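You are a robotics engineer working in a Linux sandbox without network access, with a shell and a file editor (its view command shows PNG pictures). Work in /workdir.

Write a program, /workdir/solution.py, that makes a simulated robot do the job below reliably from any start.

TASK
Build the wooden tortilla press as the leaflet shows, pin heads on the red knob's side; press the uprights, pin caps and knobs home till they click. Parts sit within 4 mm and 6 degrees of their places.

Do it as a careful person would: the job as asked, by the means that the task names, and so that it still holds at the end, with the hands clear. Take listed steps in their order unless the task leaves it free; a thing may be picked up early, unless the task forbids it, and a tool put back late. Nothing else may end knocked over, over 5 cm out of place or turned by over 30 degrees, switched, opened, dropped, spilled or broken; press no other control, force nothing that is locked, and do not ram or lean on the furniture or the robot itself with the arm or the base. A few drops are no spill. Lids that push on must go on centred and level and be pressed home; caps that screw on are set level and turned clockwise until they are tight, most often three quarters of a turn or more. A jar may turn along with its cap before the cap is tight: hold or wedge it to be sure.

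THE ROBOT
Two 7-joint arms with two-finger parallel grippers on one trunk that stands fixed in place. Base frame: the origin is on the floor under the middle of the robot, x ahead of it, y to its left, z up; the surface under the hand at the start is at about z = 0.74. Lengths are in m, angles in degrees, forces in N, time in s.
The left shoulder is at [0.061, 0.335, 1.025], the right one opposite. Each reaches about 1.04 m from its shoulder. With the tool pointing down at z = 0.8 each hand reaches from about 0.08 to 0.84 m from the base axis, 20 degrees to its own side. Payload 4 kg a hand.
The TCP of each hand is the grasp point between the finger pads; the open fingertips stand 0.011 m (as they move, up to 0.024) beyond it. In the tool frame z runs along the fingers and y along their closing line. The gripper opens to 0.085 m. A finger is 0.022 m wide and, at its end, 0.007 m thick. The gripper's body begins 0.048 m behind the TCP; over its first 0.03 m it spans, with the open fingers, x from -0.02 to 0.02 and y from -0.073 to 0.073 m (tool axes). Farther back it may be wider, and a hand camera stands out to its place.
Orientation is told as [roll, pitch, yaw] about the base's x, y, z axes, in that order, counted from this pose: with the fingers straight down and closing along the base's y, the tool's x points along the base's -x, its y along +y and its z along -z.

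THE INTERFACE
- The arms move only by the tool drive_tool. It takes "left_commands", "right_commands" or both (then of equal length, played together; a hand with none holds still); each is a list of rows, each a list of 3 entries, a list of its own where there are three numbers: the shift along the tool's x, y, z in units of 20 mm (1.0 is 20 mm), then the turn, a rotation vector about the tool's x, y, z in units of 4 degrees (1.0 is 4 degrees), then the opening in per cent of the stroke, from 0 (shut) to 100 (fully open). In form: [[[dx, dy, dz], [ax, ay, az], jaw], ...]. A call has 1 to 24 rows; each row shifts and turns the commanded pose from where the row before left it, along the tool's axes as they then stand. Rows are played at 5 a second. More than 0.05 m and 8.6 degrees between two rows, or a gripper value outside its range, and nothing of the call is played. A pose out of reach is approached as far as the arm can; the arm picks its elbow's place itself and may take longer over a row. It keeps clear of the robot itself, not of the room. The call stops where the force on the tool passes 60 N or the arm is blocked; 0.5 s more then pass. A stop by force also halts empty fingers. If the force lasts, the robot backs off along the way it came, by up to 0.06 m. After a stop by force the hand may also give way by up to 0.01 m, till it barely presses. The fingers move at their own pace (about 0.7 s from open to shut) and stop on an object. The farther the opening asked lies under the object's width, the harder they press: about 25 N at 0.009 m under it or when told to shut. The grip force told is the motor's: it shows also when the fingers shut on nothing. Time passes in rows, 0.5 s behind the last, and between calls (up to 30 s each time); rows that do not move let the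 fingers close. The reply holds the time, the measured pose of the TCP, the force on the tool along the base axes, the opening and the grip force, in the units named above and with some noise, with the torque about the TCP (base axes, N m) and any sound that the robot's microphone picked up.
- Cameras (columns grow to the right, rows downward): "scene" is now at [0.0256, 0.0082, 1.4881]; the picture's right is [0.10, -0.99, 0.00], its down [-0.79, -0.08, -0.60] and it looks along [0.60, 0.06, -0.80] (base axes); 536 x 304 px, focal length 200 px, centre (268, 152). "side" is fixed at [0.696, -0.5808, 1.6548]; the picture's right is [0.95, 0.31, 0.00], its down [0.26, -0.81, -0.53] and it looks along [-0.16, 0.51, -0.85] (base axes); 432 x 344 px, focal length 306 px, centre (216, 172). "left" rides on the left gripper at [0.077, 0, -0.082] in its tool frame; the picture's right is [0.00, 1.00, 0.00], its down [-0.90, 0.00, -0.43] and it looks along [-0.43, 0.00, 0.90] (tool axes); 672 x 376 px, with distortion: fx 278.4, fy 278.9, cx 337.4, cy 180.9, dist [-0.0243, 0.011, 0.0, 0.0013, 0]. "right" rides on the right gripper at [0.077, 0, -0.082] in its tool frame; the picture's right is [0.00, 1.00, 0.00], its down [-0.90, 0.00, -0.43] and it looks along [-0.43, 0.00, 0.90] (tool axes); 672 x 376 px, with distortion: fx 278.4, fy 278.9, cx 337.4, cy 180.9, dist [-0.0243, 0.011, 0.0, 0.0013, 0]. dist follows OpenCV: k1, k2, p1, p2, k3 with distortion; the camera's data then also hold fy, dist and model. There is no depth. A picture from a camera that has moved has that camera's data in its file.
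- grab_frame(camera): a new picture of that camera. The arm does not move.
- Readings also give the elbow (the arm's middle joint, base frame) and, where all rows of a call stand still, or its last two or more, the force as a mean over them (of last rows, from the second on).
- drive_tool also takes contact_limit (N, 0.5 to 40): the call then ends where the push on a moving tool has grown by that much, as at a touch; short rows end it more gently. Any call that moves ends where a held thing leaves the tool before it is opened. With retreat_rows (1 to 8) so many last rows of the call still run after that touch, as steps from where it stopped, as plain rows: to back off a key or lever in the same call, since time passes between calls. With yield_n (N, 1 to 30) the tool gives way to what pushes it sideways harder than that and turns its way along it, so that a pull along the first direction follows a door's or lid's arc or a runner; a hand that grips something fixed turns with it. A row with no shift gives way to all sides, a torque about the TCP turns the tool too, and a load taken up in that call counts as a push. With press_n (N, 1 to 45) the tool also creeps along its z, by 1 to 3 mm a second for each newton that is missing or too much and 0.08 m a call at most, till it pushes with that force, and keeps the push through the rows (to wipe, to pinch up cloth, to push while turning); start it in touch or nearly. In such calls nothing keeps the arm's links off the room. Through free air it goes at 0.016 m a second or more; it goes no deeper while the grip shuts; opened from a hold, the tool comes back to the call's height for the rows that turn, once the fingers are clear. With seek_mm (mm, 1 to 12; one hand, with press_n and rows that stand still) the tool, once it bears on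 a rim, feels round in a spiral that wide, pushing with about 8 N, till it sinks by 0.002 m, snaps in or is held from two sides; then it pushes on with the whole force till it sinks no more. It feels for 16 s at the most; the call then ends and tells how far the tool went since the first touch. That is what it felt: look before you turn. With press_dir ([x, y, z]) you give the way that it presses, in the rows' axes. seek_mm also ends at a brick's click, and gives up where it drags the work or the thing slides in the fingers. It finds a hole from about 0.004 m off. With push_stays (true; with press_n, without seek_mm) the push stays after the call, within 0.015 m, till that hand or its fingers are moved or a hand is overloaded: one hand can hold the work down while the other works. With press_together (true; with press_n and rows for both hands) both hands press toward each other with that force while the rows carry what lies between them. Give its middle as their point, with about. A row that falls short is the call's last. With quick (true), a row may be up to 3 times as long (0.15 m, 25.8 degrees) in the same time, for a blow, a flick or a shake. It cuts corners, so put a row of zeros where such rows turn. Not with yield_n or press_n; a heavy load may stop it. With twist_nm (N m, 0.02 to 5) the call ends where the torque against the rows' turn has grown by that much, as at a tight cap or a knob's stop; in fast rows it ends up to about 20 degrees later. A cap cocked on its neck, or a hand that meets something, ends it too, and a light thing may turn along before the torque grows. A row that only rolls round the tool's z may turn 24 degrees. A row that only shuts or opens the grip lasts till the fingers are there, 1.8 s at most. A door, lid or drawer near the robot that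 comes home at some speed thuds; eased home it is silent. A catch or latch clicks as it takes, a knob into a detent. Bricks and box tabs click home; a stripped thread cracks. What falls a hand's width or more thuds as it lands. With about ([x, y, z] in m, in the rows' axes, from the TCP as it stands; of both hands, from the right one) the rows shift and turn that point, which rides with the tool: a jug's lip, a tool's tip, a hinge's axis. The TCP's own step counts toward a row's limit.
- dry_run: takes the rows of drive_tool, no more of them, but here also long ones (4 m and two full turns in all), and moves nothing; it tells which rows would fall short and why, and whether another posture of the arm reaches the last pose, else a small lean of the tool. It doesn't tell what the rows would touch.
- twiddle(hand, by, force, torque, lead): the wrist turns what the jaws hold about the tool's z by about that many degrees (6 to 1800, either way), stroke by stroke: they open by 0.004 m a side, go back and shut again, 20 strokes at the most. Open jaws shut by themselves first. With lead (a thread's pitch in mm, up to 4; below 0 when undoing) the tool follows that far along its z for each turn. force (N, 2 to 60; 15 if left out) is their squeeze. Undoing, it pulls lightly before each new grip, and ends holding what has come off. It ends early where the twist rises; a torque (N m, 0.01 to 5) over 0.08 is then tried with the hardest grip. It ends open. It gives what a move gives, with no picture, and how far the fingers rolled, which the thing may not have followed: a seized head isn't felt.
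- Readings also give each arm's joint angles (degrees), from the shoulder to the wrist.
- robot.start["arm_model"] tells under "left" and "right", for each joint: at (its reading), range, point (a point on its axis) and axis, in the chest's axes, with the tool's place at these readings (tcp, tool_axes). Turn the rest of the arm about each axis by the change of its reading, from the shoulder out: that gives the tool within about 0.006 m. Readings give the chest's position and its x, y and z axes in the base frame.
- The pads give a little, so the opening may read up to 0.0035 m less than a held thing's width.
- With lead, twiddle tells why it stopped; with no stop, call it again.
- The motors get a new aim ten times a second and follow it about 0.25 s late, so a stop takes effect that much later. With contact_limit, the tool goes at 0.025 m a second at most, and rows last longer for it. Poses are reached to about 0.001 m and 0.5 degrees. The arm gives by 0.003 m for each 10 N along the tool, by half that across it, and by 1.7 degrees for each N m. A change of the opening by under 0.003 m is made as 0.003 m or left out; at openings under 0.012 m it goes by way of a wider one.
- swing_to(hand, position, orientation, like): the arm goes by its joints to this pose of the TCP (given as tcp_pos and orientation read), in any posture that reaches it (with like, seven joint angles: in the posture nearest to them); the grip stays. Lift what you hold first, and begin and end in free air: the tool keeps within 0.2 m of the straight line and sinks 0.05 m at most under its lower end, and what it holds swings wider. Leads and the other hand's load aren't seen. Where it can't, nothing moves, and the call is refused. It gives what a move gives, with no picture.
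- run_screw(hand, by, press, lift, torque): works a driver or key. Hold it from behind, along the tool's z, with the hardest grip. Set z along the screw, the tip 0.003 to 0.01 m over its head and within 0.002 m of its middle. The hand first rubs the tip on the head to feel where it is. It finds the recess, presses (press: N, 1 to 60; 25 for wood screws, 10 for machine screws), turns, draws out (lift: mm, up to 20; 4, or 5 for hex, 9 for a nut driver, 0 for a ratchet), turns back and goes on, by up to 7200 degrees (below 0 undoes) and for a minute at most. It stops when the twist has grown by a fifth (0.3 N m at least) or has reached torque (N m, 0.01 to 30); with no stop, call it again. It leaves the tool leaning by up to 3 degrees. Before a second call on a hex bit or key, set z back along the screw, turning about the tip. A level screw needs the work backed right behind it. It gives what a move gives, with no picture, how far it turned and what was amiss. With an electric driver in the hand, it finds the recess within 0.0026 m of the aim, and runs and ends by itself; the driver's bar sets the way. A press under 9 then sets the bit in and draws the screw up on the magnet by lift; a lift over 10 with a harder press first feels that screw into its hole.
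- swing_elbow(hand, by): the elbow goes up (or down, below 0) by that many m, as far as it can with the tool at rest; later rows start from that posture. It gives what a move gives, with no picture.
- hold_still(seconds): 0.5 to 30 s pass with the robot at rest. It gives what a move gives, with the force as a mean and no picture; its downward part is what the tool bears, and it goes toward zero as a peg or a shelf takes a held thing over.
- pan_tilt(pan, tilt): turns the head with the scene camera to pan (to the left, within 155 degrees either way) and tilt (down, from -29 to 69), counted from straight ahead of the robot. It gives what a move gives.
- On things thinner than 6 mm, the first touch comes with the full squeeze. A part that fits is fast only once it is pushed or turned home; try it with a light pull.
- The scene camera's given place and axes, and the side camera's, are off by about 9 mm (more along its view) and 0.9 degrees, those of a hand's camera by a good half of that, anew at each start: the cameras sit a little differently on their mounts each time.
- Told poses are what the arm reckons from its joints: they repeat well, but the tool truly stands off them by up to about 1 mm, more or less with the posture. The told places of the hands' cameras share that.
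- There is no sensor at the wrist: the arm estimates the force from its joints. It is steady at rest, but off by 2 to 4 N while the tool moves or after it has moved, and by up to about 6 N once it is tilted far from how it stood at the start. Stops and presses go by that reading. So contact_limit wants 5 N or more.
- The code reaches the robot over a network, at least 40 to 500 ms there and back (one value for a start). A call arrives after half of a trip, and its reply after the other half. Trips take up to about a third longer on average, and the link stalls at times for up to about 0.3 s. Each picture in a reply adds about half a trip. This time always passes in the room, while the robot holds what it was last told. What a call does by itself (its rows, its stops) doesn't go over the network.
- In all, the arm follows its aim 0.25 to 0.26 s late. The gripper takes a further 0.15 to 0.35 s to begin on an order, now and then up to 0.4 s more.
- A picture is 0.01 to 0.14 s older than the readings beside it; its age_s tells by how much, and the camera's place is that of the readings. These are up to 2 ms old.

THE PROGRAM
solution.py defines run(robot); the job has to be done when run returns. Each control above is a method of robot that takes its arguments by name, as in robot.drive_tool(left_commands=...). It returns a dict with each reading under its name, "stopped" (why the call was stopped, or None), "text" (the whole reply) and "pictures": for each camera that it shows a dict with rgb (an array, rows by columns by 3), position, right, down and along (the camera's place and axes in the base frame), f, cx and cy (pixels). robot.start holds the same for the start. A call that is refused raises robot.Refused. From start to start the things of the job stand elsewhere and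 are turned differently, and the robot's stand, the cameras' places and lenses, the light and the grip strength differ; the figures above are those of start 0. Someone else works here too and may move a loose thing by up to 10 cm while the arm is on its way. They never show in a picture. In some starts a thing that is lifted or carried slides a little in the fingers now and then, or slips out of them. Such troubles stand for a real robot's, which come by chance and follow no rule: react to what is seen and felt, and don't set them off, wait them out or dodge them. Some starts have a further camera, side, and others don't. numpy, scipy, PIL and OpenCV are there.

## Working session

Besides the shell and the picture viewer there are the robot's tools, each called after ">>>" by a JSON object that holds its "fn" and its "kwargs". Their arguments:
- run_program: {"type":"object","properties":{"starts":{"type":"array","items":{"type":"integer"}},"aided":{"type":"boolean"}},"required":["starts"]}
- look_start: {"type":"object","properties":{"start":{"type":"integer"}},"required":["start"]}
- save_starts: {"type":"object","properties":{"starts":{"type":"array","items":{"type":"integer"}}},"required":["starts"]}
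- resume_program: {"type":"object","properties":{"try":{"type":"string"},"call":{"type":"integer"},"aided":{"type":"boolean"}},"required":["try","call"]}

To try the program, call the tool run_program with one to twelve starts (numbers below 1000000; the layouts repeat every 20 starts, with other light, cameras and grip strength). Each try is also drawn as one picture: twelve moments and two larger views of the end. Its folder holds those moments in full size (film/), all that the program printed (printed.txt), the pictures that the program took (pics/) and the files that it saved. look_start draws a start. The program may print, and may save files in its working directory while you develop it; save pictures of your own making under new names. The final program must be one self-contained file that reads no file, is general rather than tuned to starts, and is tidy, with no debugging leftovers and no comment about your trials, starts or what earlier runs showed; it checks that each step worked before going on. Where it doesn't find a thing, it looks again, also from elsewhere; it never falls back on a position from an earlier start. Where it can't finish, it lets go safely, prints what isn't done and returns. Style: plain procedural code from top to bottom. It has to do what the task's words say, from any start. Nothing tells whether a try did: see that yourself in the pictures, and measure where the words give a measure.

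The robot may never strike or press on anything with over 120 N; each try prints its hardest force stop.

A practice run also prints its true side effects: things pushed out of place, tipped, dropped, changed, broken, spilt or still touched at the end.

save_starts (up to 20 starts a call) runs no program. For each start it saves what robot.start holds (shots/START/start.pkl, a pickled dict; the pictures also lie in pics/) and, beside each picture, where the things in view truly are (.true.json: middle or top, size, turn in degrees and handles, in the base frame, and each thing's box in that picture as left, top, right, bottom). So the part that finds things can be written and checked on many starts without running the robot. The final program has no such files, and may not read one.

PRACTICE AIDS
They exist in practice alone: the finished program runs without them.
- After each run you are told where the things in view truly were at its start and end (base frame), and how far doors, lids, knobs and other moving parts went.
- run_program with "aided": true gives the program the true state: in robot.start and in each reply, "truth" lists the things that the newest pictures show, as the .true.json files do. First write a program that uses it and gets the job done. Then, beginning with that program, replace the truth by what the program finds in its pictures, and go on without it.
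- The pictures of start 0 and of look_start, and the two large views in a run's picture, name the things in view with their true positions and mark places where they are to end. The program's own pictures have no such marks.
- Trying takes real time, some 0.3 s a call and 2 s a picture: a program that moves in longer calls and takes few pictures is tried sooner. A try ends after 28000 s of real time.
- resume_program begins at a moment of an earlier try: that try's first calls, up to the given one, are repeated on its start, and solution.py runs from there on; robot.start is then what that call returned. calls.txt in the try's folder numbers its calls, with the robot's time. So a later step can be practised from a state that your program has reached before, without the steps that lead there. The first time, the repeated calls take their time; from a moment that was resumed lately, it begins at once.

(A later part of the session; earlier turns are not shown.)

```bash
cd /workdir && sed -n 1,330p p5_c_task.py
```

```text
# ---------------------------------------------------------------- taking, laying down and sliding

ARM_GIVE = 0.0005     # m for each N
MOST_TROUBLES = 9     # in a row
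PECKS = 0.0012 * np.array([(0, 0), (1, 0), (-1, 0), (0, 1), (0, -1), (2, 0), (-2, 0), (0, 0)])


def actual_grasp(hand):
    return {**NOW[hand + " grasp"], "pose": inv(HELD[hand][1])}


def holds_on(hand):
    return abs(gap(hand) - NOW[hand + " grasp"]["width"] + 0.001) < 0.005


def bounds(view, name, pose):
    pixels = project(view, carry(pose, shape(name)["corners"]))[0]
    return np.array([pixels.min(0), pixels.max(0)])


def check_grip(hand, view):
    """Finds out from the picture how the part sits in the fingers now; tells whether it is seen there."""
    (name, grip), here = HELD[hand], view["tools"][hand]
    need(holds_on(hand), f"the {name} has slipped out of the fingers")
    quality, pose = refit(name, [view], world(), [here @ grip], freedom((0.001, 0.0006, 0.001), (0.6, 1.5, 0.6), here[:3, :3]))
    dbg("grip", name, quality, *grip_change(here, grip, pose))
    if quality < 0.55:
        starts = [here @ shift(x, 0, z) @ turn(EY, angle) @ grip
                  for x, z in [(0, 0)] + list(circle(0.006, 6)) for angle in (-12, 0, 12)]
        better, slid = refit(name, [view], world(), starts, freedom((0.003, 0.0003, 0.003), (1, 6, 1), here[:3, :3]))
        dbg("grip again", name, better, *grip_change(here, grip, slid), np.abs(bounds(view, name, slid) - bounds(view, name, pose)).max())
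        if better > max(SEEN, quality + 0.15) and np.abs(bounds(view, name, slid) - bounds(view, name, pose)).max() > 3:
            quality, pose = better, slid
    if quality > 0.25:
        HELD[hand] = name, inv(here) @ pose
    return quality > 0.25


def open_up(hand):
    """Opens the empty fingers as far as there is room, out of the camera's way."""
    maps = ground()
    set_jaws(hand, next((wide for wide in (STROKE, 0.06, 0.04) if np.isfinite(crowding(maps, tool(hand)[None], wide)[0])), gap(hand)))


def sight(hand, name=None, free=ON_TABLE):
    """Takes a picture, and corrects from it the poses of what the hand holds and of the named part."""
    view = snap(hand)
    need(hand not in HELD or check_grip(hand, view), "the part isn't seen in the fingers")
    need(name is None or confirm(name, [view], free=free, least=0.3), f"the {name} isn't where it was")
    dbg("sight", view["id"], truth_of(name), truth_of(HELD.get(hand, [None])[0]))
    return view


def feel(hand, goal, limit=7):
    """Moves gently to the goal or to the first touch; tells how far short it stopped."""
    slide(hand, goal, 0.005, contact_limit=limit)
    return apart(tool(hand), goal)[0]


def rise(hand, by=HOVER):
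    slide(hand, within_reach(hand, moved(tool(hand), by * EZ), 0, 0.73), 0.02)


def close_on(choice, onward=()):
    """Brings the hand down around the part and shuts it; returns the tool's pose in the part's frame."""
    name, hand = choice["name"], choice["hand"]
    dbg("take", name, hand, "cost", choice["cost"], "lean", lean_of(choice["grasp"]["pose"]), lean_of(choice["tool"]), "open", choice["opening"], choice.get("layover") is not None)
    offset = inv(PARTS[name]) @ choice["tool"]
    park(OTHER[hand])
    need(go(hand, [moved(choice["tool"], HOVER * EZ), choice["tool"], *onward]), f"the {hand} arm can't get to the {name}")
    set_jaws(hand, choice["opening"])
    sight(hand, name)
    goal = PARTS[name] @ offset
    settle(hand, moved(goal, 0.035 * EZ))
    need(feel(hand, goal) < 0.0025, f"the fingers met something beside the {name}")
    settle(hand, goal)
    set_jaws(hand, 0)
    NOW[hand + " grasp"] = choice["grasp"]
    dbg("shut", gap(hand), NOW[hand + "_gripper_force"], F(hand))
    need(holds_on(hand), f"the fingers missed the {name}")
    return offset


def take(choice):
    name, hand = choice["name"], choice["hand"]
    NOW["choice"] = choice
    HELD[hand] = name, inv(close_on(choice))
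    NOW[hand + " origin"] = PARTS.pop(name)
    rise(hand)
    NOW[hand + " lifted"] = tool(hand)
    sight(hand)


def release(hand, opening, back=(0, 0, 0)):
    """Opens the fingers, draws them back by the shift and takes them up; returns the part's name."""
    name, grip = HELD.pop(hand)
    note(name, tool(hand) @ grip)
    set_jaws(hand, opening)
    if np.any(back):
        slide(hand, moved(tool(hand), back), 0.01)
    rise(hand)
    return name


def lay_down(hand, first=()):
    """Lays the held part down in the first of these poses that the hand can manage; else on any free place,
    or back where it came from. Where the fingers stand out under it, it is let go just over the place."""
    park(OTHER[hand])
    name, maps = load(hand), ground(load(hand))
    places = layovers(name, maps)
    for pose, drop in [(p, 0) for p in [*first, *places, NOW[hand + " origin"]]] + [(p, z) for z in (0.004, 0.009) for p in places]:
        (cost,), ((goal,),), (opening,) = at_rest(hand, name, [actual_grasp(hand)], moved(pose, drop * EZ), RELEASE_ROOM, maps)
        resting = goal @ HELD[hand][1]
        if np.isfinite(cost) and go(hand, [moved(goal, 0.03 * EZ), goal], maps):
            check_grip(hand, snap(hand))
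            feel(hand, moved(resting @ inv(HELD[hand][1]), -0.0005 * EZ), 5)
            release(hand, opening)
            note(name, moved(resting, -drop * EZ))
            sight(hand, name)
            return
    need(False, f"there is no place to lay the {name} down")


def push_direction(hand, direction):
    return list(tool(hand)[:3, :3].T @ direction)


def reach_for(name, face, most, by=(0, 0, 0), hands=HANDS):
    """Takes the fingertips of one of the hands over a face of the part, looks at it once more and shuts them.
    Returns the hand and its pose on the face, in the part's frame."""
    maps = ground()
    options = [(cost, hand, pose) for hand in hands for pose, cost in zip(*pokes(hand, face, maps, most, by))]
    for _, hand, pose in sorted(options, key=lambda o: o[0])[:24:2]:
        if OTHER[hand] in hands:
            park(OTHER[hand])
        near = moved(pose, 0.015 * face[:3, 2])
        if go(hand, [moved(near, 0.03 * EZ), near, moved(pose, by)], maps):
            dbg("poke", name, hand, lean_of(pose), _)
            offset = inv(PARTS[name]) @ pose
            open_up(hand)
            sight(hand, *(("base", ON_BASE) if name in BUILT else (name,)))
            set_jaws(hand, 0)
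            return hand, offset
    need(False, f"no hand can get to the {name}")


def top_of(name):
    spot = carry(PARTS[name], EZ * PIN_HEAD / 2) if name in PIN_SHAFT else middle_of(name)
    return frame(at=np.append(spot[:2], height_at(heights({name: PARTS[name]}), spot)))


def touch_top(name, most, by=(0, 0, 0)):
    """Sets the shut fingertips of a hand on top of the part; returns the hand."""
    hand, offset = reach_for(name, top_of(name), most, by)
    slide(hand, moved(PARTS[name] @ offset, 0.01 * EZ))
    need(feel(hand, moved(PARTS[name] @ offset, -0.005 * EZ), 5) < 0.01, f"the fingers met something above the {name}")
    return hand


def follow_up(hand, name, by):
    """Lifts the hand from a part that it slid, and looks where the part is now."""
    rise(hand, 0.07)
    note(name, moved(PARTS[name], by))
    open_up(hand)
    starts = [moved(PARTS[name], -share * by) for share in (0, 0.1, 0.2, 0.35)]
    need(confirm(name, [snap(hand)], starts, ON_TABLE, 0.6), f"the {name} didn't slide as it should")


def drag(name, by):
    """Slides a light part over the table, with the shut fingertips pressed on its top."""
    dbg("drag", name, by)
    hand = touch_top(name, 45, by)
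    press = {"press_n": 8, "press_dir": push_direction(hand, -EZ)}
    drive(hand, [], rest=3, **press)
    slide(hand, moved(tool(hand), by), 0.005, **press)
    follow_up(hand, name, by)


def draw_base_near():
    """If the base's far end is hard to reach, pulls the base nearer by a pair of its mortises or by an upright."""
    far = carry(PARTS["base"], shape("base")["corners"])[:, 0].max()
    ways = [np.array([-x, y, 0]) for x in np.arange(far - 0.67, 0.025, -0.015) for y in (0, 0.012, -0.012, 0.03, -0.03)]
    ways = clear_slides("base", ways) if far > 0.72 and not HELD else []
    choices = []
    for name in ["base"] + [name for name in HOME if kind(name) in ("cheek", "post")] if ways else ():
        grasps, maps = GRASPS[kind(name)], ground(name)
        for hand in HANDS:
            costs, stops, openings = at_rest(hand, name, grasps, PARTS[name], ((0.0018, 0),) if name == "base" else PICK_ROOM, maps)
            k = costs.argmin()
            choices.append({"cost": costs[k], "name": name, "hand": hand, "grasp": grasps[k], "tool": stops[k, 0], "opening": openings[k]})
    choice = min(choices, key=lambda c: c["cost"], default={"cost": np.inf})
    if np.isfinite(choice["cost"]):
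        hand = choice["hand"]
        close_on(choice, [moved(choice["tool"], ways[0])])
        start = tool(hand)
        slide(hand, moved(start, ways[0]), 0.005, contact_limit=30)
        by = (tool(hand) - start)[:3, 3] * (1, 1, 0)
        dbg("pulled", ways[0], by, F(hand))
        set_jaws(hand, choice["opening"])
        follow_up(hand, "base", by)


def fetch(part, goal, extra):
    """Gets a part of this kind into a hand, gripped so that it can go to its goal."""
    for _ in range(5):
        names = [name for name in PARTS if kind(name) == part and name not in BUILT]
        need(names, f"no {part} is found")
        choice = min((plan(name, goal, extra) for name in names), key=lambda o: (o["cost"], o["pick"]))
        if choice["pick"] > 2.5:
            (cost, by), name = min(((best_slide(name), name) for name in names), key=lambda s: s[0][0])
            if cost + 2 < choice["pick"]:
                drag(name, by)
                continue
        need(np.isfinite(choice["cost"]), f"no {part} can be grasped")
        take(choice)
        if choice["layover"] is None:
            return
        lay_down(choice["hand"], [choice["layover"]])
    need(False, f"no good grip on a {part} is found")


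# ---------------------------------------------------------------- the steps of the leaflet

def step(part, seat, host="base"):
    return {"part": part, "seat": seat, "host": host}


PIN_STEPS = {"long pin": step("long pin", shift(CHEEK_X + 0.009, SLOT_Y, CHEEK_HOLE) @ turn(EY, 90)),
             "short pin": step("short pin", shift(POST_X + 0.009, -SLOT_Y, POST_HOLE) @ turn(EY, 90))}


def pair(part, x, y):
    """The steps for two uprights, the farther one first."""
    return [step(part, shift(side * x, y, 0)) for side in sorted((1, -1), key=lambda s: -s * PARTS["base"][0, 0])]


def leaflet_steps():
    return (pair("cheek", CHEEK_X, SLOT_Y)
            + [step("plate", np.eye(4)),
               PIN_STEPS["long pin"],
               step("cap", shift(0, 0, -2 * CHEEK_X - 0.018) @ turn(EY, 180), "long pin"),
               step("red knob", frame(at=PLATE_PEG), "plate")]
            + pair("post", POST_X, -SLOT_Y)
            + [step("lever", shift(0, -SLOT_Y, POST_HOLE)),
               PIN_STEPS["short pin"],
               step("cap", shift(0, 0, -2 * POST_X - 0.018) @ turn(EY, 180), "short pin"),
               step("green knob", frame(at=LEVER_PEG), "lever")])


def goal_of(job):
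    return PARTS[job["host"]] @ job["seat"]


def bring(job):
    """Takes the held part over its place. Returns the hand, and notes in the job the part's turn about its axis,
    how far short of home the fingers must stop, and their opening for letting go."""
    hand, = HELD
    park(OTHER[hand])
    name, maps = load(hand), ground(load(hand))
    (cost,), ((waiting, inmost),), (opening,) = at_goal(hand, name, [actual_grasp(hand)], goal_of(job), maps)
    dbg("bring", name, cost, opening, lean_of(waiting))
    need(np.isfinite(cost), f"the {name} can't go to its place in this grip")
    off = inv(goal_of(job)) @ inmost @ HELD[hand][1]
    job.update(spin=frame(off[:3, :3]), short=off[2, 3], opening=opening)
    hover = moved(waiting, 0.025 * EZ)
    vantages = [hover]
    if name == "plate":     # it hides the base from straight above
        vantages = [moved(hover, PARTS["base"][:3, :3] @ (x, 0.015, 0)) for x in (0.1, -0.1)]
        vantages = [moved(pose, EZ * max(0, 0.02 - headroom(maps[-1], pose[None] @ HELD[hand][1], part_cloud(name))[0]))
                    for pose in sorted(vantages, key=lambda pose: np.linalg.norm(pose[:3, 3] - ARM[hand]["shoulder"]))]
    need(any(go(hand, [pose, hover, waiting, inmost], maps) for pose in vantages),
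         f"the {hand} arm can't get to the place of the {name}")
    return hand


def tool_for(hand, job, out):
    """The tool's pose when the held part stands so far out from its place."""
    return goal_of(job) @ shift(0, 0, out) @ job["spin"] @ inv(HELD[hand][1])


def line_up(hand, job):
    """Sets the held part just before its place, by two pictures of both."""
    out = travel(load(hand))
    sight(hand, "base", ON_BASE)
    settle(hand, moved(tool_for(hand, job, out + 0.005), 0.02 * EZ))
    settle(hand, tool_for(hand, job, out + 0.005))
    view = sight(hand)
    need(confirm("base", [view], free=FINE, least=0.4), "the base isn't where it was")
    if job["host"] in ("plate", "lever"):
        confirm(job["host"], [view], free=freedom((0.001, 0.0003, 0.0003), (0, 0, 0.3), PARTS["base"][:3, :3]))
    settle(hand, tool_for(hand, job, out + 0.003))


def short_of_home(name, job):
    """How far the part stands out from its place, how far it is off to the side, and by how many degrees it is askew."""
    off = inv(goal_of(job)) @ world()[name]
    if name in ("plate", "lever"):
        hole = np.array([0, SLOT_Y, CHEEK_HOLE]) * (name == "plate")
        return off[2, 3], np.linalg.norm((carry(off, hole) - hole)[:2]), apart(off, np.eye(4))[1]
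    return off[2, 3], np.linalg.norm(off[:2, 3]), np.degrees(np.arccos(min(off[2, 2], 1)))


def press(hand, direction, push, **options):
    drive(hand, [], rest=8, press_n=push, press_dir=push_direction(hand, direction), **options)


def get_in(hand, job):
    """Slides the held part into its place as far as the fingers may go. Where it catches on the rim, it is tried
    a little to the sides, first along the camera's line of sight, and at last in a spiral.
    It is drawn out again unless it went in, with the base still in its place."""
    name, inward, aside = load(hand), -goal_of(job)[:3, 2], np.zeros(3)
    across = unit(np.cross(inward, goal_of(job)[:3, 3] - (tool(hand) @ MOUNT[hand])[:3, 3]))
    for attempt, peck in enumerate(PECKS):
        if attempt and short_of_home(name, job)[0] > 0.7 * travel(name):
            aside = peck @ [np.cross(across, inward), across]
            settle(hand, moved(tool_for(hand, job, travel(name) + 0.003), aside))
        feel(hand, moved(tool_for(hand, job, job["short"] - 0.001), aside))
        dbg("felt", rel(job, hand), F(hand))
        need(holds_on(hand), f"the {name} has slipped out of the fingers")
        if short_of_home(name, job)[0] >= job["short"] + 0.004:
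            press(hand, inward, 10, **({"seek_mm": 4} if attempt == len(PECKS) - 1 else {}))
            dbg("pressed", rel(job, hand), F(hand))
        out = short_of_home(name, job)[0]
        if out < job["short"] + 0.004:
            break
    quality = refit("base", [snap(hand)], world(), [PARTS["base"]], FINE)[0]
    dbg("base check", name, quality)
    if out > job["short"] + 0.004 or quality < 0.25:
```

```bash
cd /workdir && sed -n 331,600p p5_c_task.py; cat drops.py dev.py ed.py
```

```text
        slide(hand, moved(tool(hand), -inward * max(0.0, travel(name) + 0.005 - out)), 0.01)
        need(False, f"the {name} doesn't go into its place")


def leave(hand, job):
    """Lets go of the part in its place, and looks how it sits there; returns its name."""
    outward = goal_of(job)[:3, 2]
    name = release(hand, job["opening"], outward * min(travel(load(hand)) + 0.005 - job["short"], 0.03) * (outward[2] < 0.5))
    BUILT[name] = inv(PARTS["base"]) @ PARTS[name]
    look_over(hand, name, job)
    return name


def seated(name, job, out=0.0):
    """The part's pose when it is true to its place, but stands so far out."""
    off = inv(goal_of(job)) @ PARTS[name]
    yaw = np.degrees(np.arctan2(off[1, 0], off[0, 0]))
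    return goal_of(job) @ shift(0, 0, out) @ turn(EZ, yaw if kind(name) in ROUND else 180 * round(yaw / 180))


def look_over(hand, name, job):
    """Finds out from a picture how the part sits in its place."""
    open_up(hand)
    left_at = PARTS[name]
    note(name, seated(name, job, max(short_of_home(name, job)[0], 0) * (name not in ("plate", "lever"))))
    view = sight(hand, "base", ON_BASE)
    free = freedom((0.002, 0.002, 0.0003 if name in ("plate", "lever") else 0.002), (0.3, 0.3, 1.5), PARTS[name][:3, :3])
    need(confirm(name, [view], [PARTS[name], left_at], free, 0.33), f"the {name} isn't in its place")
    dbg("sits", name, rel(job, None, name), truth_of(name))


def plug(job, name):
    """An upright or a knob: set in its place and pressed till it clicks."""
    NOW["clicked"] = False
    if name is None:
        hand = bring(job)
        line_up(hand, job)
        get_in(hand, job)
        press(hand, -EZ, 36)
        dbg("pressed home", rel(job, hand), F(hand))
        name = leave(hand, job)
    if not NOW["clicked"]:
        hand = touch_top(name, 30)
        press(hand, -EZ, 44)
        rise(hand)
        note(name, seated(name, job))
        look_over(hand, name, job)
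    return name


def lay_in(job, name):
    """The plate or the lever: laid between its uprights, with its hole in line with theirs."""
    if name is None:
        hand = bring(job)
        line_up(hand, job)
        get_in(hand, job)
        name = leave(hand, job)
    return name


def end_face(name):
    """The outer end of a pin's head or of a cap."""
    return PARTS[name] @ shift(0, 0, shape(name)["corners"][:, 2].max())


def push_end(name, job, hands=HANDS):
    """Pushes a pin or a cap gently towards home with the shut fingertips, and stays there; returns the hand."""
    hand, offset = reach_for(name, end_face(name), 90, hands=hands)
    slide(hand, moved(PARTS[name] @ shift(0, 0, 0.015) @ offset, 0.01 * EZ))
    settle(hand, PARTS[name] @ shift(0, 0, 0.006) @ offset)
    feel(hand, seated(name, job, -0.001) @ offset)
    note(name, seated(name, job, (inv(goal_of(job)) @ tool(hand) @ inv(offset))[2, 3]))
    dbg("pushed", rel(job, None, name), F(hand))
    return hand


def leave_end(hand, name):
    slide(hand, moved(tool(hand), 0.01 * PARTS[name][:3, 2]))
    rise(hand)


def run_through(job, name):
    """A pin: led through the holes, then pushed up to its head."""
    if name is None:
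        hand = bring(job)
        line_up(hand, job)
        get_in(hand, job)
        name = leave(hand, job)
    hand = push_end(name, job)
    leave_end(hand, name)
    look_over(hand, name, job)
    return name


def shift_both(shifts):
    count = int(max(np.linalg.norm(by) for by in shifts.values()) / 0.002) + 2
    act("drive_tool", **{hand + "_commands": [[list(tool(hand)[:3, :3].T @ by / count / 0.02), [0, 0, 0], jaw(hand)]] * count
                         + still_rows(hand, 2) for hand, by in shifts.items()})


def squeeze(hand, inward):
    """Presses both hands towards each other, ever harder, till a click is heard; then eases them off together."""
    resting = {h: force(h) for h in HANDS}
    sunk = {h: np.zeros(3) for h in HANDS}
    for push in (14, 22, 29, 36, 42, 46, 46):
        shifts = {h: ARM_GIVE * (force(h) - resting[h] + push * inward * (1 if h == hand else -1)) for h in HANDS}
        shift_both(shifts)
        sunk = {h: sunk[h] + shifts[h] for h in HANDS}
        dbg("squeeze", push, *[(F(h), (sunk[h] * 1000).round(1), tool(h)[:3, 3]) for h in HANDS])
        if NOW["clicked"] or NOW["stopped"]:
            break
    shift_both({h: -sunk[h] for h in HANDS})
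    dbg("eased", *[(F(h), tool(h)[:3, 3]) for h in HANDS])


def cap_pin(job, name):
    """A cap: pushed on the pin's end till it clicks, while the other hand backs the pin's head."""
    NOW["clicked"], host = False, job["host"]
    if name is None:
        hand = bring(job)
        push_end(host, PIN_STEPS[host], [OTHER[hand]])
        line_up(hand, job)
        get_in(hand, job)
        squeeze(hand, -goal_of(job)[:3, 2])
        leave_end(OTHER[hand], host)
        name = leave(hand, job)
    if not NOW["clicked"]:
        hand = OTHER[push_end(host, PIN_STEPS[host])]
        push_end(name, job, [hand])
        squeeze(hand, -goal_of(job)[:3, 2])
        leave_end(OTHER[hand], host)
        leave_end(hand, name)
        look_over(hand, name, job)
    return name


METHODS = {"cheek": plug, "post": plug, "red knob": plug, "green knob": plug, "plate": lay_in, "lever": lay_in,
           "long pin": run_through, "short pin": run_through, "cap": cap_pin}


def occupant(job):
    """The part that already stands in the step's place, home or not."""
    for name in [name for name in PARTS if kind(name) == job["part"] and name not in HOME]:
        out, aside, askew = short_of_home(name, job)
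        if name in ("plate", "lever"):
            if abs(out) < 0.003 and aside < 0.0018 and askew < 2:
                return name
        elif -0.003 < out < travel(name) - 0.004 and aside < 0.004 and askew < 8:
            return name
    return None


def carry_out(job):
    need(job["host"] in PARTS, f"the {job['host']} isn't found")
    for hand in list(HELD):
        if (kind(load(hand)) != job["part"] or occupant(job)
                or np.isinf(at_goal(hand, load(hand), [actual_grasp(hand)], goal_of(job), ground(load(hand)))[0][0])):
            lay_down(hand)
    draw_base_near()
    name = occupant(job)
    for other in [other for other in BUILT if other not in HOME]:
        del BUILT[other]
    if name is not None:
        BUILT[name] = inv(PARTS["base"]) @ PARTS[name]
    elif not HELD:
        extra = dict.fromkeys(HANDS, 0.0)
        for hand in HANDS if job["part"] == "cap" else ():
            crossed = ARM[hand]["side"] * goal_of(job)[1, 2] < -0.4
            extra[hand] = min(pokes(OTHER[hand], end_face(job["host"]), ground())[1], default=np.inf) + 10 * crossed
        fetch(job["part"], goal_of(job), extra)
    name = METHODS[job["part"]](job, name)
    need(occupant(job) == name and short_of_home(name, job)[0] < 0.003, f"the {name} isn't fully in its place")
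    if name not in ("plate", "lever"):
        note(name, seated(name, job))
    HOME.append(name)


# ---------------------------------------------------------------- the whole job

def clear_hands():
    """Lifts both hands from the work; fingers that hold no known part open first."""
    for hand in HANDS:
        if hand in HELD and not holds_on(hand):
            del HELD[hand]
        if tool(hand)[2, 3] < TABLE["z"] + 0.16:
            if hand not in HELD and gap(hand) > 0.004 and NOW[hand + "_gripper_force"] > 5:
                set_jaws(hand, gap(hand) + 0.008)
            rise(hand, 0.03 if hand in HELD else 0.07)


def recover(troubles):
    """Makes ready for a new attempt after so many troubles in a row. A part that nothing holds in its place yet is doubted."""
    if HOME and HOME[-1] in ("plate", "lever", *PIN_SHAFT) and len(BUILT) == len(HOME):
        HOME.pop()
    clear_hands()
    take_stock(0.03 * (troubles % 3 - 1))
    for hand in list(HELD) if troubles % 3 == 0 else ():
        lay_down(hand)


def stand_down():
    """Lays down what the hands still hold, and takes them away from the work."""
    clear_hands()
    for hand in list(HELD):
        lay_down(hand)
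    for hand in HANDS:
        park(hand)


def run(robot):
    NOW.update(robot.start, robot=robot)
    load_arms(robot.start)
    steps, furthest, troubles, shaken = [], 0, 0, False
    dbg(dev_start(robot, steps))
    while len(HOME) < max(len(steps), 1) and troubles < MOST_TROUBLES:
        try:
            if not steps:
                get_bearings(0.03 * ((troubles + 1) % 3 - 1))
                steps = leaflet_steps()
            elif shaken:
                recover(troubles)
            dbg("STEP", len(HOME), steps[len(HOME)]["part"])
            checkpoint("step", steps=steps)
            carry_out(steps[len(HOME)])
            shaken = False
        except (RuntimeError, robot.Refused) as trouble:
            print("Trouble:", trouble)
            dbg("TROUBLE", trouble)
            troubles, shaken = troubles + 1, True
            FAILED.extend(filter(None, [NOW.pop("choice", None)]))
        if len(HOME) > furthest:
            furthest, troubles = len(HOME), 0
            FAILED.clear()
    try:
        stand_down()
    except (RuntimeError, robot.Refused) as trouble:
        print("Trouble:", trouble)
    left = [job["part"] for job in steps[len(HOME):]] if steps else ["everything"]
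    print("Not done: " + ", ".join(left) if left else "The press is built.")
exec(open('dev.py').read())
import re
def events(run):
    d='runs/'+run; at={}
    for l in open(d+'/log.txt'):
        m=re.search(r' AT (.*) \[(.*)\]',l)
        if m: at[m[1].replace(' ','')]=(m[1],np.array(m[2].split(),float))
    E={}
    for f in sorted(glob.glob(d+'/v*_[sc].pkl')):
        _,h,k,n,t=f.split('/')[-1][:-4].split('_'); E.setdefault((int(k),n),{'s':[],'c':[]})[t].append(f)
    out=[]
    for (k,n),e in sorted(E.items()):
        T={}
        for f in e['s']+e['c']:
            for t in ld(f)['r']['truth']:
                if t['name'] in NAMES: T[t['name'],tuple(np.round(t['centre'],2))]=t
        e.update(k=k,tag=n,truth=list(T.values()),name=at.get(n,(None,))[0],at=at.get(n,(None,None))[1]); out.append(e)
    return out
def start_of(run):
    d=ld(glob.glob('runs/%s/ck*.pkl'%run)[0])
    for k in "PARTS HELD BUILT TABLE MOUNT GREEN ARM".split(): globals()[k].clear(); globals()[k].update(d[k])
RUNS=['022_start%d'%s for s in range(11,17)]
if __name__=='__main__' and sys.argv[0]=='drops.py':
    ims=[]
    for run in RUNS:
        start_of(run)
        for e in events(run):
            if not e['c']: continue
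            v=view_of(e['c'][0],True); big=e['k']==7; h=170 if big else 85 if 'pin' in e['tag'] or 'post' in e['tag'] else 42.5
            im=overlay(v,{},[],sc=85/h,around=e['at'],half=(int(h),int(h)))
            t=min(e['truth'],key=lambda t:np.linalg.norm(e['at']-t['centre']))
            cv2.putText(im,'%s.%d t%d'%(run[-2:],e['k'],t['tilt']),(2,12),0,0.45,(255,0,255),1); ims.append(im)
    grid(ims,8)
import pickle,glob,sys,time
def dbg(*a): pass
for _f in ('p1_geom.py','p2_fit.py','p3_find.py','p4_arm.py')+tuple(sorted(glob.glob('p5_*.py'))): exec(compile(open(_f).read(),_f,'exec'))
np.set_printoptions(precision=4,suppress=True,linewidth=170)
def ld(f): return pickle.load(open(f,'rb'))
def tool_of(r,h): return frame(Rotation.from_euler('xyz',r[h+'_orientation'],degrees=True).as_matrix()@TOOL_DOWN,r[h+'_tcp_pos'])
def old_view(f):
    d=ld(f); h='left' if '_left' in f else 'right'
    v=make_view(h,d['pic'],{k:tool_of(d['r'],k) for k in HANDS},{k:d['r'][k+'_finger_gap'] for k in HANDS}); v['file']=f; v['pic']=d['pic']; return v
def overlay(view,poses,names,sc=4,around=None,half=(110,80),hands=False,gamma=0.7,dots=True):
    im=(255*(view['rgb'][:,:,::-1]/255.)**gamma).astype(np.uint8)
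    if around is None: c=np.array([336,188]); half=(336,188)
    else: c=np.round(project(view,np.array([around],float))[0][0]).astype(int)
    o=c-half
    M=np.array([[sc,0,-o[0]*sc],[0,sc,-o[1]*sc]],float)
    im=cv2.warpAffine(im,M,(int(2*half[0]*sc),int(2*half[1]*sc)),flags=cv2.INTER_CUBIC)
    for n in names:
        i=visible_edges(view,n,poses)
        if len(i)==0: continue
        px=project(view,carry(poses[n],shape(n)['at'][i]))[0]
        for p in (px-o)*sc: cv2.circle(im,tuple(np.round(p*8).astype(int)),8 if sc>2 else 5,(255,255,0),-1,cv2.LINE_AA,3)
    if hands:
        for pose,b in hand_solids(view):
            px,l=project(view,carry(pose,b['corners']))
            if l[:,2].min()>0.006: cv2.polylines(im,[cv2.convexHull(((px-o)*sc).astype(np.int32))],True,(0,255,255),1)
    return im
def grid(ims,cols,out='pics/a.png'):
    ims=list(ims); H=max(i.shape[0] for i in ims); W=max(i.shape[1] for i in ims)
    ims=[np.pad(i,((0,H-i.shape[0]),(0,W-i.shape[1]),(0,0))) for i in ims]
    while len(ims)%cols: ims.append(ims[0]*0)
    cv2.imwrite(out,np.vstack([np.hstack(ims[i:i+cols]) for i in range(0,len(ims),cols)]))
NAMES={'tortilla press base':'base','press plate':'plate','press lever':'lever','hinge cheek':'cheek','lever post':'post','long pin':'long pin','short pin':'short pin','pin cap':'cap','small red knob':'red knob','large green knob':'green knob','socket block':'block','parts board':'board','leaflet':'leaflet'}
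def truth_poses(things):
    "poses from truth; lying uprights get a guessed roll"
    P={}
    for t in things:
        if t['name'] not in NAMES: continue
        k=NAMES[t['name']]; n=k
        if k in('cheek','post','cap'): n=k+(' 2' if k+' 1' in P else ' 1')
        R=turn(EZ,t['yaw'])
        if k in('cheek','post') and t['tilt']>45: R=R@turn(EY,90)
        P[n]=frame(at=t['centre'])@R@frame(at=-MODELS[k]['middle'])
    return P
def start_truth(s):
    import json; T={}
    for f in glob.glob(f'shots/{s}/pics/*.true.json'):
        for t in json.load(open(f))['things']: T[(t['name'],tuple(t['centre']))]=t
    return [T[k] for k in sorted(T)]
def view_of(f,use_axes=False):
    d=ld(f); pic=dict(d['pic']); pic['rgb']=cv2.imdecode(pic['rgb'],1); h=d['hand']
    tools={k:tool_of(d['r'],k) for k in HANDS}
    if use_axes: tools[h][:3,:3]=Rotation.from_matrix(np.array([pic['right'],pic['down'],pic['along']]).T@CAMERA_AXES.T).as_matrix()
    v=make_view(h,pic,tools,{k:d['r'][k+'_finger_gap'] for k in HANDS}); v['file']=f; v['d']=d; v['pic']=pic; return v
def views_of(run,pat='*',**k): return [view_of(f,**k) for f in sorted(glob.glob(f'runs/{run}*/v[0-9]*{pat}.pkl'))]
def survey_views(s): return [view_of(f,True) for f in sorted(glob.glob('runs/00[78]_start%d/v*.pkl'%s))]
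LAB=ld('labels.pkl')
def places(B):
    X=turn(EY,90); X2=turn(EY,-90)
    return [('cheek 1',B@shift(-CHEEK_X,SLOT_Y,0)),('cheek 2',B@shift(CHEEK_X,SLOT_Y,0)),('plate',B),('long pin',B@shift(.043,SLOT_Y,.02)@X),('cap 1',B@shift(-.044,SLOT_Y,.02)@X2),('red knob',B@frame(at=PLATE_PEG)),
     ('post 1',B@shift(-POST_X,-SLOT_Y,0)),('post 2',B@shift(POST_X,-SLOT_Y,0)),('lever',B@shift(0,-SLOT_Y,.06)),('short pin',B@shift(.031,-SLOT_Y,.06)@X),('cap 2',B@shift(-.032,-SLOT_Y,.06)@X2),('green knob',B@shift(0,-SLOT_Y,.06)@frame(at=LEVER_PEG))]
def setup(s):
    L,M,T=LAB[s]; F,M=ld('found%d.pkl'%s); MOUNT.update(M); GREEN.clear(); find_table(survey_views(s))
    load_arms(ld('shots/%d/start.pkl'%s)); PARTS.clear(); PARTS.update(F)
def state_of(v):
    d=v['d']; MOUNT.update(d['mount']); PARTS.clear(); PARTS.update(d['parts']); TABLE.update(d['table']); HELD.clear(); HELD.update(d['held']); BUILT.clear(); BUILT.update(d.get('built',{}))
    return {**PARTS,**{n:v['tools'][h]@g for h,(n,g) in HELD.items()}}
def vw(run,i): return view_of(glob.glob('runs/%s/v%03d_*.pkl'%(run,i))[0],True)
def show(run,ids,sc=1.2,cols=2,around=None,half=(110,80),names=None,out='pics/a.png'):
    ims=[]
    for i in ids:
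        v=vw(run,i); W=state_of(v); c=None
        if around: c=carry(W[around],shape(around)['middle']) if isinstance(around,str) else around
        ims.append(overlay(v,W,[n for n in W if n!='leaflet' and (names is None or n in names)],sc=sc,around=c,half=half))
    grid(ims,cols,out)
def view_at(run,call):
    for f in sorted(glob.glob('runs/%s/v*.pkl'%run)):
        if ld(f)['call']==call: return view_of(f,True)
def parts_of(name,views,poses,free=None):
    others={n:p for n,p in poses.items() if n not in with_riders(name,poses[name])}; g=with_riders(name,poses[name])
    maps=[evidence(v,shape(name)['colour'],others,carry(poses[name],shape(name)['middle'])[2]+.002) for v in views]
    fitted,((h,c),)=fit(views,{**others,**g},[(list(g),slack(name,poses[name]) if free is None else free)],(4,3,2,1.5,1.5))
    return 'hits %d/%d cov %.2f'%(h,c,coverage(name,fitted[name],views,maps)),fitted
def hitmap(v,W,name,sc=8,half=(40,35),names=None):
    c=carry(W[name],shape(name)['middle']); im=overlay(v,W,[],sc=sc,around=c,half=half)
    o=np.round(project(v,np.array([c]))[0][0]).astype(int)-half
    for n in names or [name]:
        i=visible_edges(v,n,W)
        if not len(i): continue
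        pts=carry(W[n],shape(n)['at'][i])
        off,st,_=match_edges(v,pts,shape(n)['along'][i]@W[n][:3,:3].T,1.5)
        for p,a,s in zip((project(v,pts)[0]-o)*sc,off,st):
            cv2.circle(im,tuple(np.round(p).astype(int)),2,(255,255,0) if s>0.03 and abs(a)<1 else (255,0,255) if s>0.03 else (0,0,255),-1)
    return im
def sub(f,a,b,n=1):
    s=open(f).read(); assert s.count(a)>=1,(f,a); assert n==0 or s.count(a)==1,("many",f,a); open(f,'w').write(s.replace(a,b))
def between(f,a,b,new):
    s=open(f).read(); i=s.index(a); j=s.index(b,i) if b else len(s); open(f,'w').write(s[:i]+new+s[j:])
```

```bash
cd /workdir && cat main_data.py main_drop.py; cat t34.py | head -40; cat t5.py; ls runs
```

```text
def run(robot):
    NOW.update(robot.start, robot=robot); load_arms(robot.start)
    get_bearings(0); checkpoint("start")
    rng = np.random.default_rng(int(abs(PARTS["base"][0, 3]) * 1e6))
    names = list(rng.permutation(["cap 1", "cap 2", "long pin", "short pin", "red knob", "green knob", "post 1", "post 2"]))[:7] + [rng.choice(["lever", "plate"])]
    seen = {}
    for k, name in enumerate(map(str, names)):
        if name not in PARTS: continue
        maps, grasps = ground(name), GRASPS[kind(name)]
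        opts = []
        for hand in HANDS:
            c, stops, op = at_rest(hand, name, grasps, PARTS[name], PICK_ROOM, maps); c = c + rng.uniform(0, 1, len(c)); j = c.argmin()
            opts.append({"cost": c[j], "name": name, "hand": hand, "grasp": grasps[j], "tool": stops[j, 0], "opening": op[j]})
        ch = min(opts, key=lambda c: c["cost"]); hand = ch["hand"]
        if not np.isfinite(ch["cost"]): continue
        try:
            take(ch)
            P = tool(hand); to = PARTS["base"][:3, 3] + rng.uniform(-0.1, 0.1, 3) - P[:3, 3]; to[2] = 0; a = rng.uniform(0, 6.3)
            Q = twisted(P, np.array([*(to * rng.uniform(0, 0.6) + EZ * rng.uniform(0.0, 0.06)), *np.array([np.cos(a), np.sin(a), 0]) * rng.uniform(0, 0.1 if k == 7 else 0.4)]), P[:3, 3])
            go(hand, [Q])
            before = [t for t in (snap(hand), NOW["truth"])[1]]
            del HELD[hand]; NOW[hand + " jaw"] = 100.0; slide(hand, moved(tool(hand), unit(to) * 0.03 + 0.05 * EZ), 0.015); act("hold_still", seconds=2)
            dbg("DROPPED", name); _LOG["tag"] = "_%d_%s_s" % (k, name.replace(" ", ""))
            T = {}
            for v in survey(0.0):
                for t in _pk.load(open("v%03d_%s%s.pkl" % (v["id"], v["hand"], _LOG["tag"]), "rb"))["r"]["truth"]:
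                    if _NAMES.get(t["name"]) == kind(name) and t["centre"][2] > 0.7: T[tuple(np.round(t["centre"], 2))] = np.array(t["centre"])
            known = [middle_of(n) for n in PARTS if kind(n) == kind(name)] + [c for n, c in seen.items() if kind(n) == kind(name)]
            C = [c for c in T.values() if min([np.linalg.norm(c - q) for q in known], default=1) > 0.008]
            _LOG["tag"] = "_%d_%s_c" % (k, name.replace(" ", ""))
            if C:
                seen[name] = C[0]; h = "left" if C[0][1] > 0 else "right"; park(OTHER[h]); dbg("AT", name, C[0])
                for x, y in ((0.7, 0), (-0.2, 0.6), (-0.2, -0.6)): look(h, C[0], 0.2 + 0.12 * (k == 7), unit(np.array([x, y, -1.0])))
            _LOG["tag"] = ""
        except RuntimeError as e:
            dbg("TROUBLE in sabotage", e); clear_hands(); _LOG["tag"] = ""
            for h in list(HELD): del HELD[h]; set_jaws(h, STROKE)
            PARTS.pop(name, None)
MOST_TROUBLES = 5
_gb = get_bearings
def get_bearings(o):
    _gb(o)
    rng = np.random.default_rng(int(abs(PARTS["base"][0, 3]) * 1e6))
    names = [rng.choice(c) for c in (["cap 1", "cap 2"], ["long pin", "short pin"], ["red knob", "green knob"], ["cap 1", "cap 2", "post 1", "post 2", "cheek 1", "lever", "plate"])]
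    for k, name in enumerate(map(str, names)):
        if name not in PARTS: continue
        maps, grasps = ground(name), GRASPS[kind(name)]
        opts = []
        for hand in HANDS:
            c, stops, op = at_rest(hand, name, grasps, PARTS[name], PICK_ROOM, maps); c = c + rng.uniform(0, 1, len(c)); j = c.argmin()
            opts.append({"cost": c[j], "name": name, "hand": hand, "grasp": grasps[j], "tool": stops[j, 0], "opening": op[j]})
        ch = min(opts, key=lambda c: c["cost"]); hand = ch["hand"]
        if not np.isfinite(ch["cost"]): continue
        try:
            take(ch)
            for _ in range(6):
                P = tool(hand); a = rng.uniform(0, 6.3); big = name in ("lever", "plate")
                Q = twisted(P, np.array([*rng.uniform(-1, 1, 2) * (0.03 if big else 0.08), rng.uniform(0.02, 0.08), *np.array([np.cos(a), np.sin(a), 0]) * rng.uniform(0, 0.15 if big else 0.9)]), P[:3, 3])
                if Q[2, 2] < -0.4 and go(hand, [Q]): break
            del HELD[hand]; set_jaws(hand, STROKE); dbg("DROPPED", name)
            if k % 2: take_stock(0); truth_err()
        except RuntimeError as e:
            dbg("TROUBLE in sabotage", e); clear_hands(); take_stock(0)
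    dbg("missing", [n for g in SMALL_PARTS + (["plate", "lever"],) for n in g if n not in PARTS])
exec(open('drops.py').read())
ims=[]
for run,k in (('022_start11',0),('022_start14',0),('022_start16',1),('022_start12',3),('022_start16',6),('022_start13',5)):
    start_of(run); e=[e for e in events(run) if e['k']==k][0]; vs=[view_of(f,True) for f in e['s']]
    W={n:p for n,p in PARTS.items() if n.replace(' ','')!=e['tag']}
    maps=[evidence(v,'steel',W) for v in vs]; zone=work_zone(); zone[0]=(0.25,-0.6); zone[1]=(0.95,0.55); cells=np.ceil((zone[1]-zone[0])/0.0025).astype(int)
    lead=np.max([from_above(vs,maps,zone[0],cells,0.0025,[TABLE['z']+z]) for z in (0.008,0.036)],axis=0)
    im=np.dstack([np.clip(-lead,0,1)*90,np.clip(lead*2,0,1)*255,np.clip(lead*2,0,1)*255]).astype(np.uint8)[::-1,::-1].copy(); ims.append(im)
grid(ims,3)
exec(open('dev.py').read())
M0={h:MOUNT[h].copy() for h in HANDS}
def err(n,p,L):
    best=(9,0)
    for m in L:
        if kind(m)!=kind(n): continue
        d=np.linalg.norm(carry(p,shape(n)['middle'])-carry(L[m],shape(n)['middle']))
        ax=2 if kind(n) in('cheek','post','cap','red knob','green knob','long pin','short pin') else 1
        c=p[:3,ax]@L[m][:3,ax]
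        if n=='board': c=abs(c)
        best=min(best,(d,np.degrees(np.arccos(np.clip(c,-1,1)))))
    return best
Q={}
def dbg(*a):
    if a[0] in('found','confirm'): Q[a[1]]=a[2]
for s in map(int,sys.argv[1:]):
    L,M,T=LAB[s]; MOUNT.update({h:M0[h].copy() for h in HANDS}); GREEN.clear(); V=survey_views(s); t0=time.time(); PARTS.clear(); Q.clear()
    find_table(V); find_large(V); calibrate(V)
    for n in list(PARTS): confirm(n,V,look_alikes(n,PARTS[n]))
    find_leaflet(V); find_rest(V); msg=[]; P=dict(PARTS)
    if s in (1,2): P['leaflet']=shift(0.94+0.02*(s==1),P['base'][1,3],0.8725)@turn(EZ,-90)@frame(at=-shape('leaflet')['middle'])
    for n in P:
        d,a=err(n,P[n],L); msg.append(('%s %d'%(n[:2]+n[-1]*(n[-1] in '12'),Q[n]*100))+(' !!%d/%d'%(d*1000,a) if (d>.012 or a>8) and d<8 else ''))
    print(s,len(P),'%.0fs'%(time.time()-t0),', '.join(msg),flush=True)
    pickle.dump((P,dict(MOUNT)),open('found%d.pkl'%s,'wb'))
002_start1
003_start3
004_start4
005_start4
006_start7
007_start0
007_start1
007_start2
007_start3
007_start4
007_start5
007_start6
007_start7
007_start8
007_start9
008_start10
008_start11
008_start12
008_start13
008_start14
008_start15
008_start16
008_start17
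008_start18
008_start19
009_start9
010_start0
010_start15
011_start0
011_start15
012_start0
012_start15
012_start3
013_start0
014_start0
015_start0
016_start1
016_start4
017_start0
017_start2
018_start1
018_start2
018_start4
018_start6
019_start0
020_start1
020_start3
020_start5
020_start6
021_start10
021_start7
021_start8
021_start9
022_start11
022_start12
022_start13
022_start14
022_start15
022_start16
```

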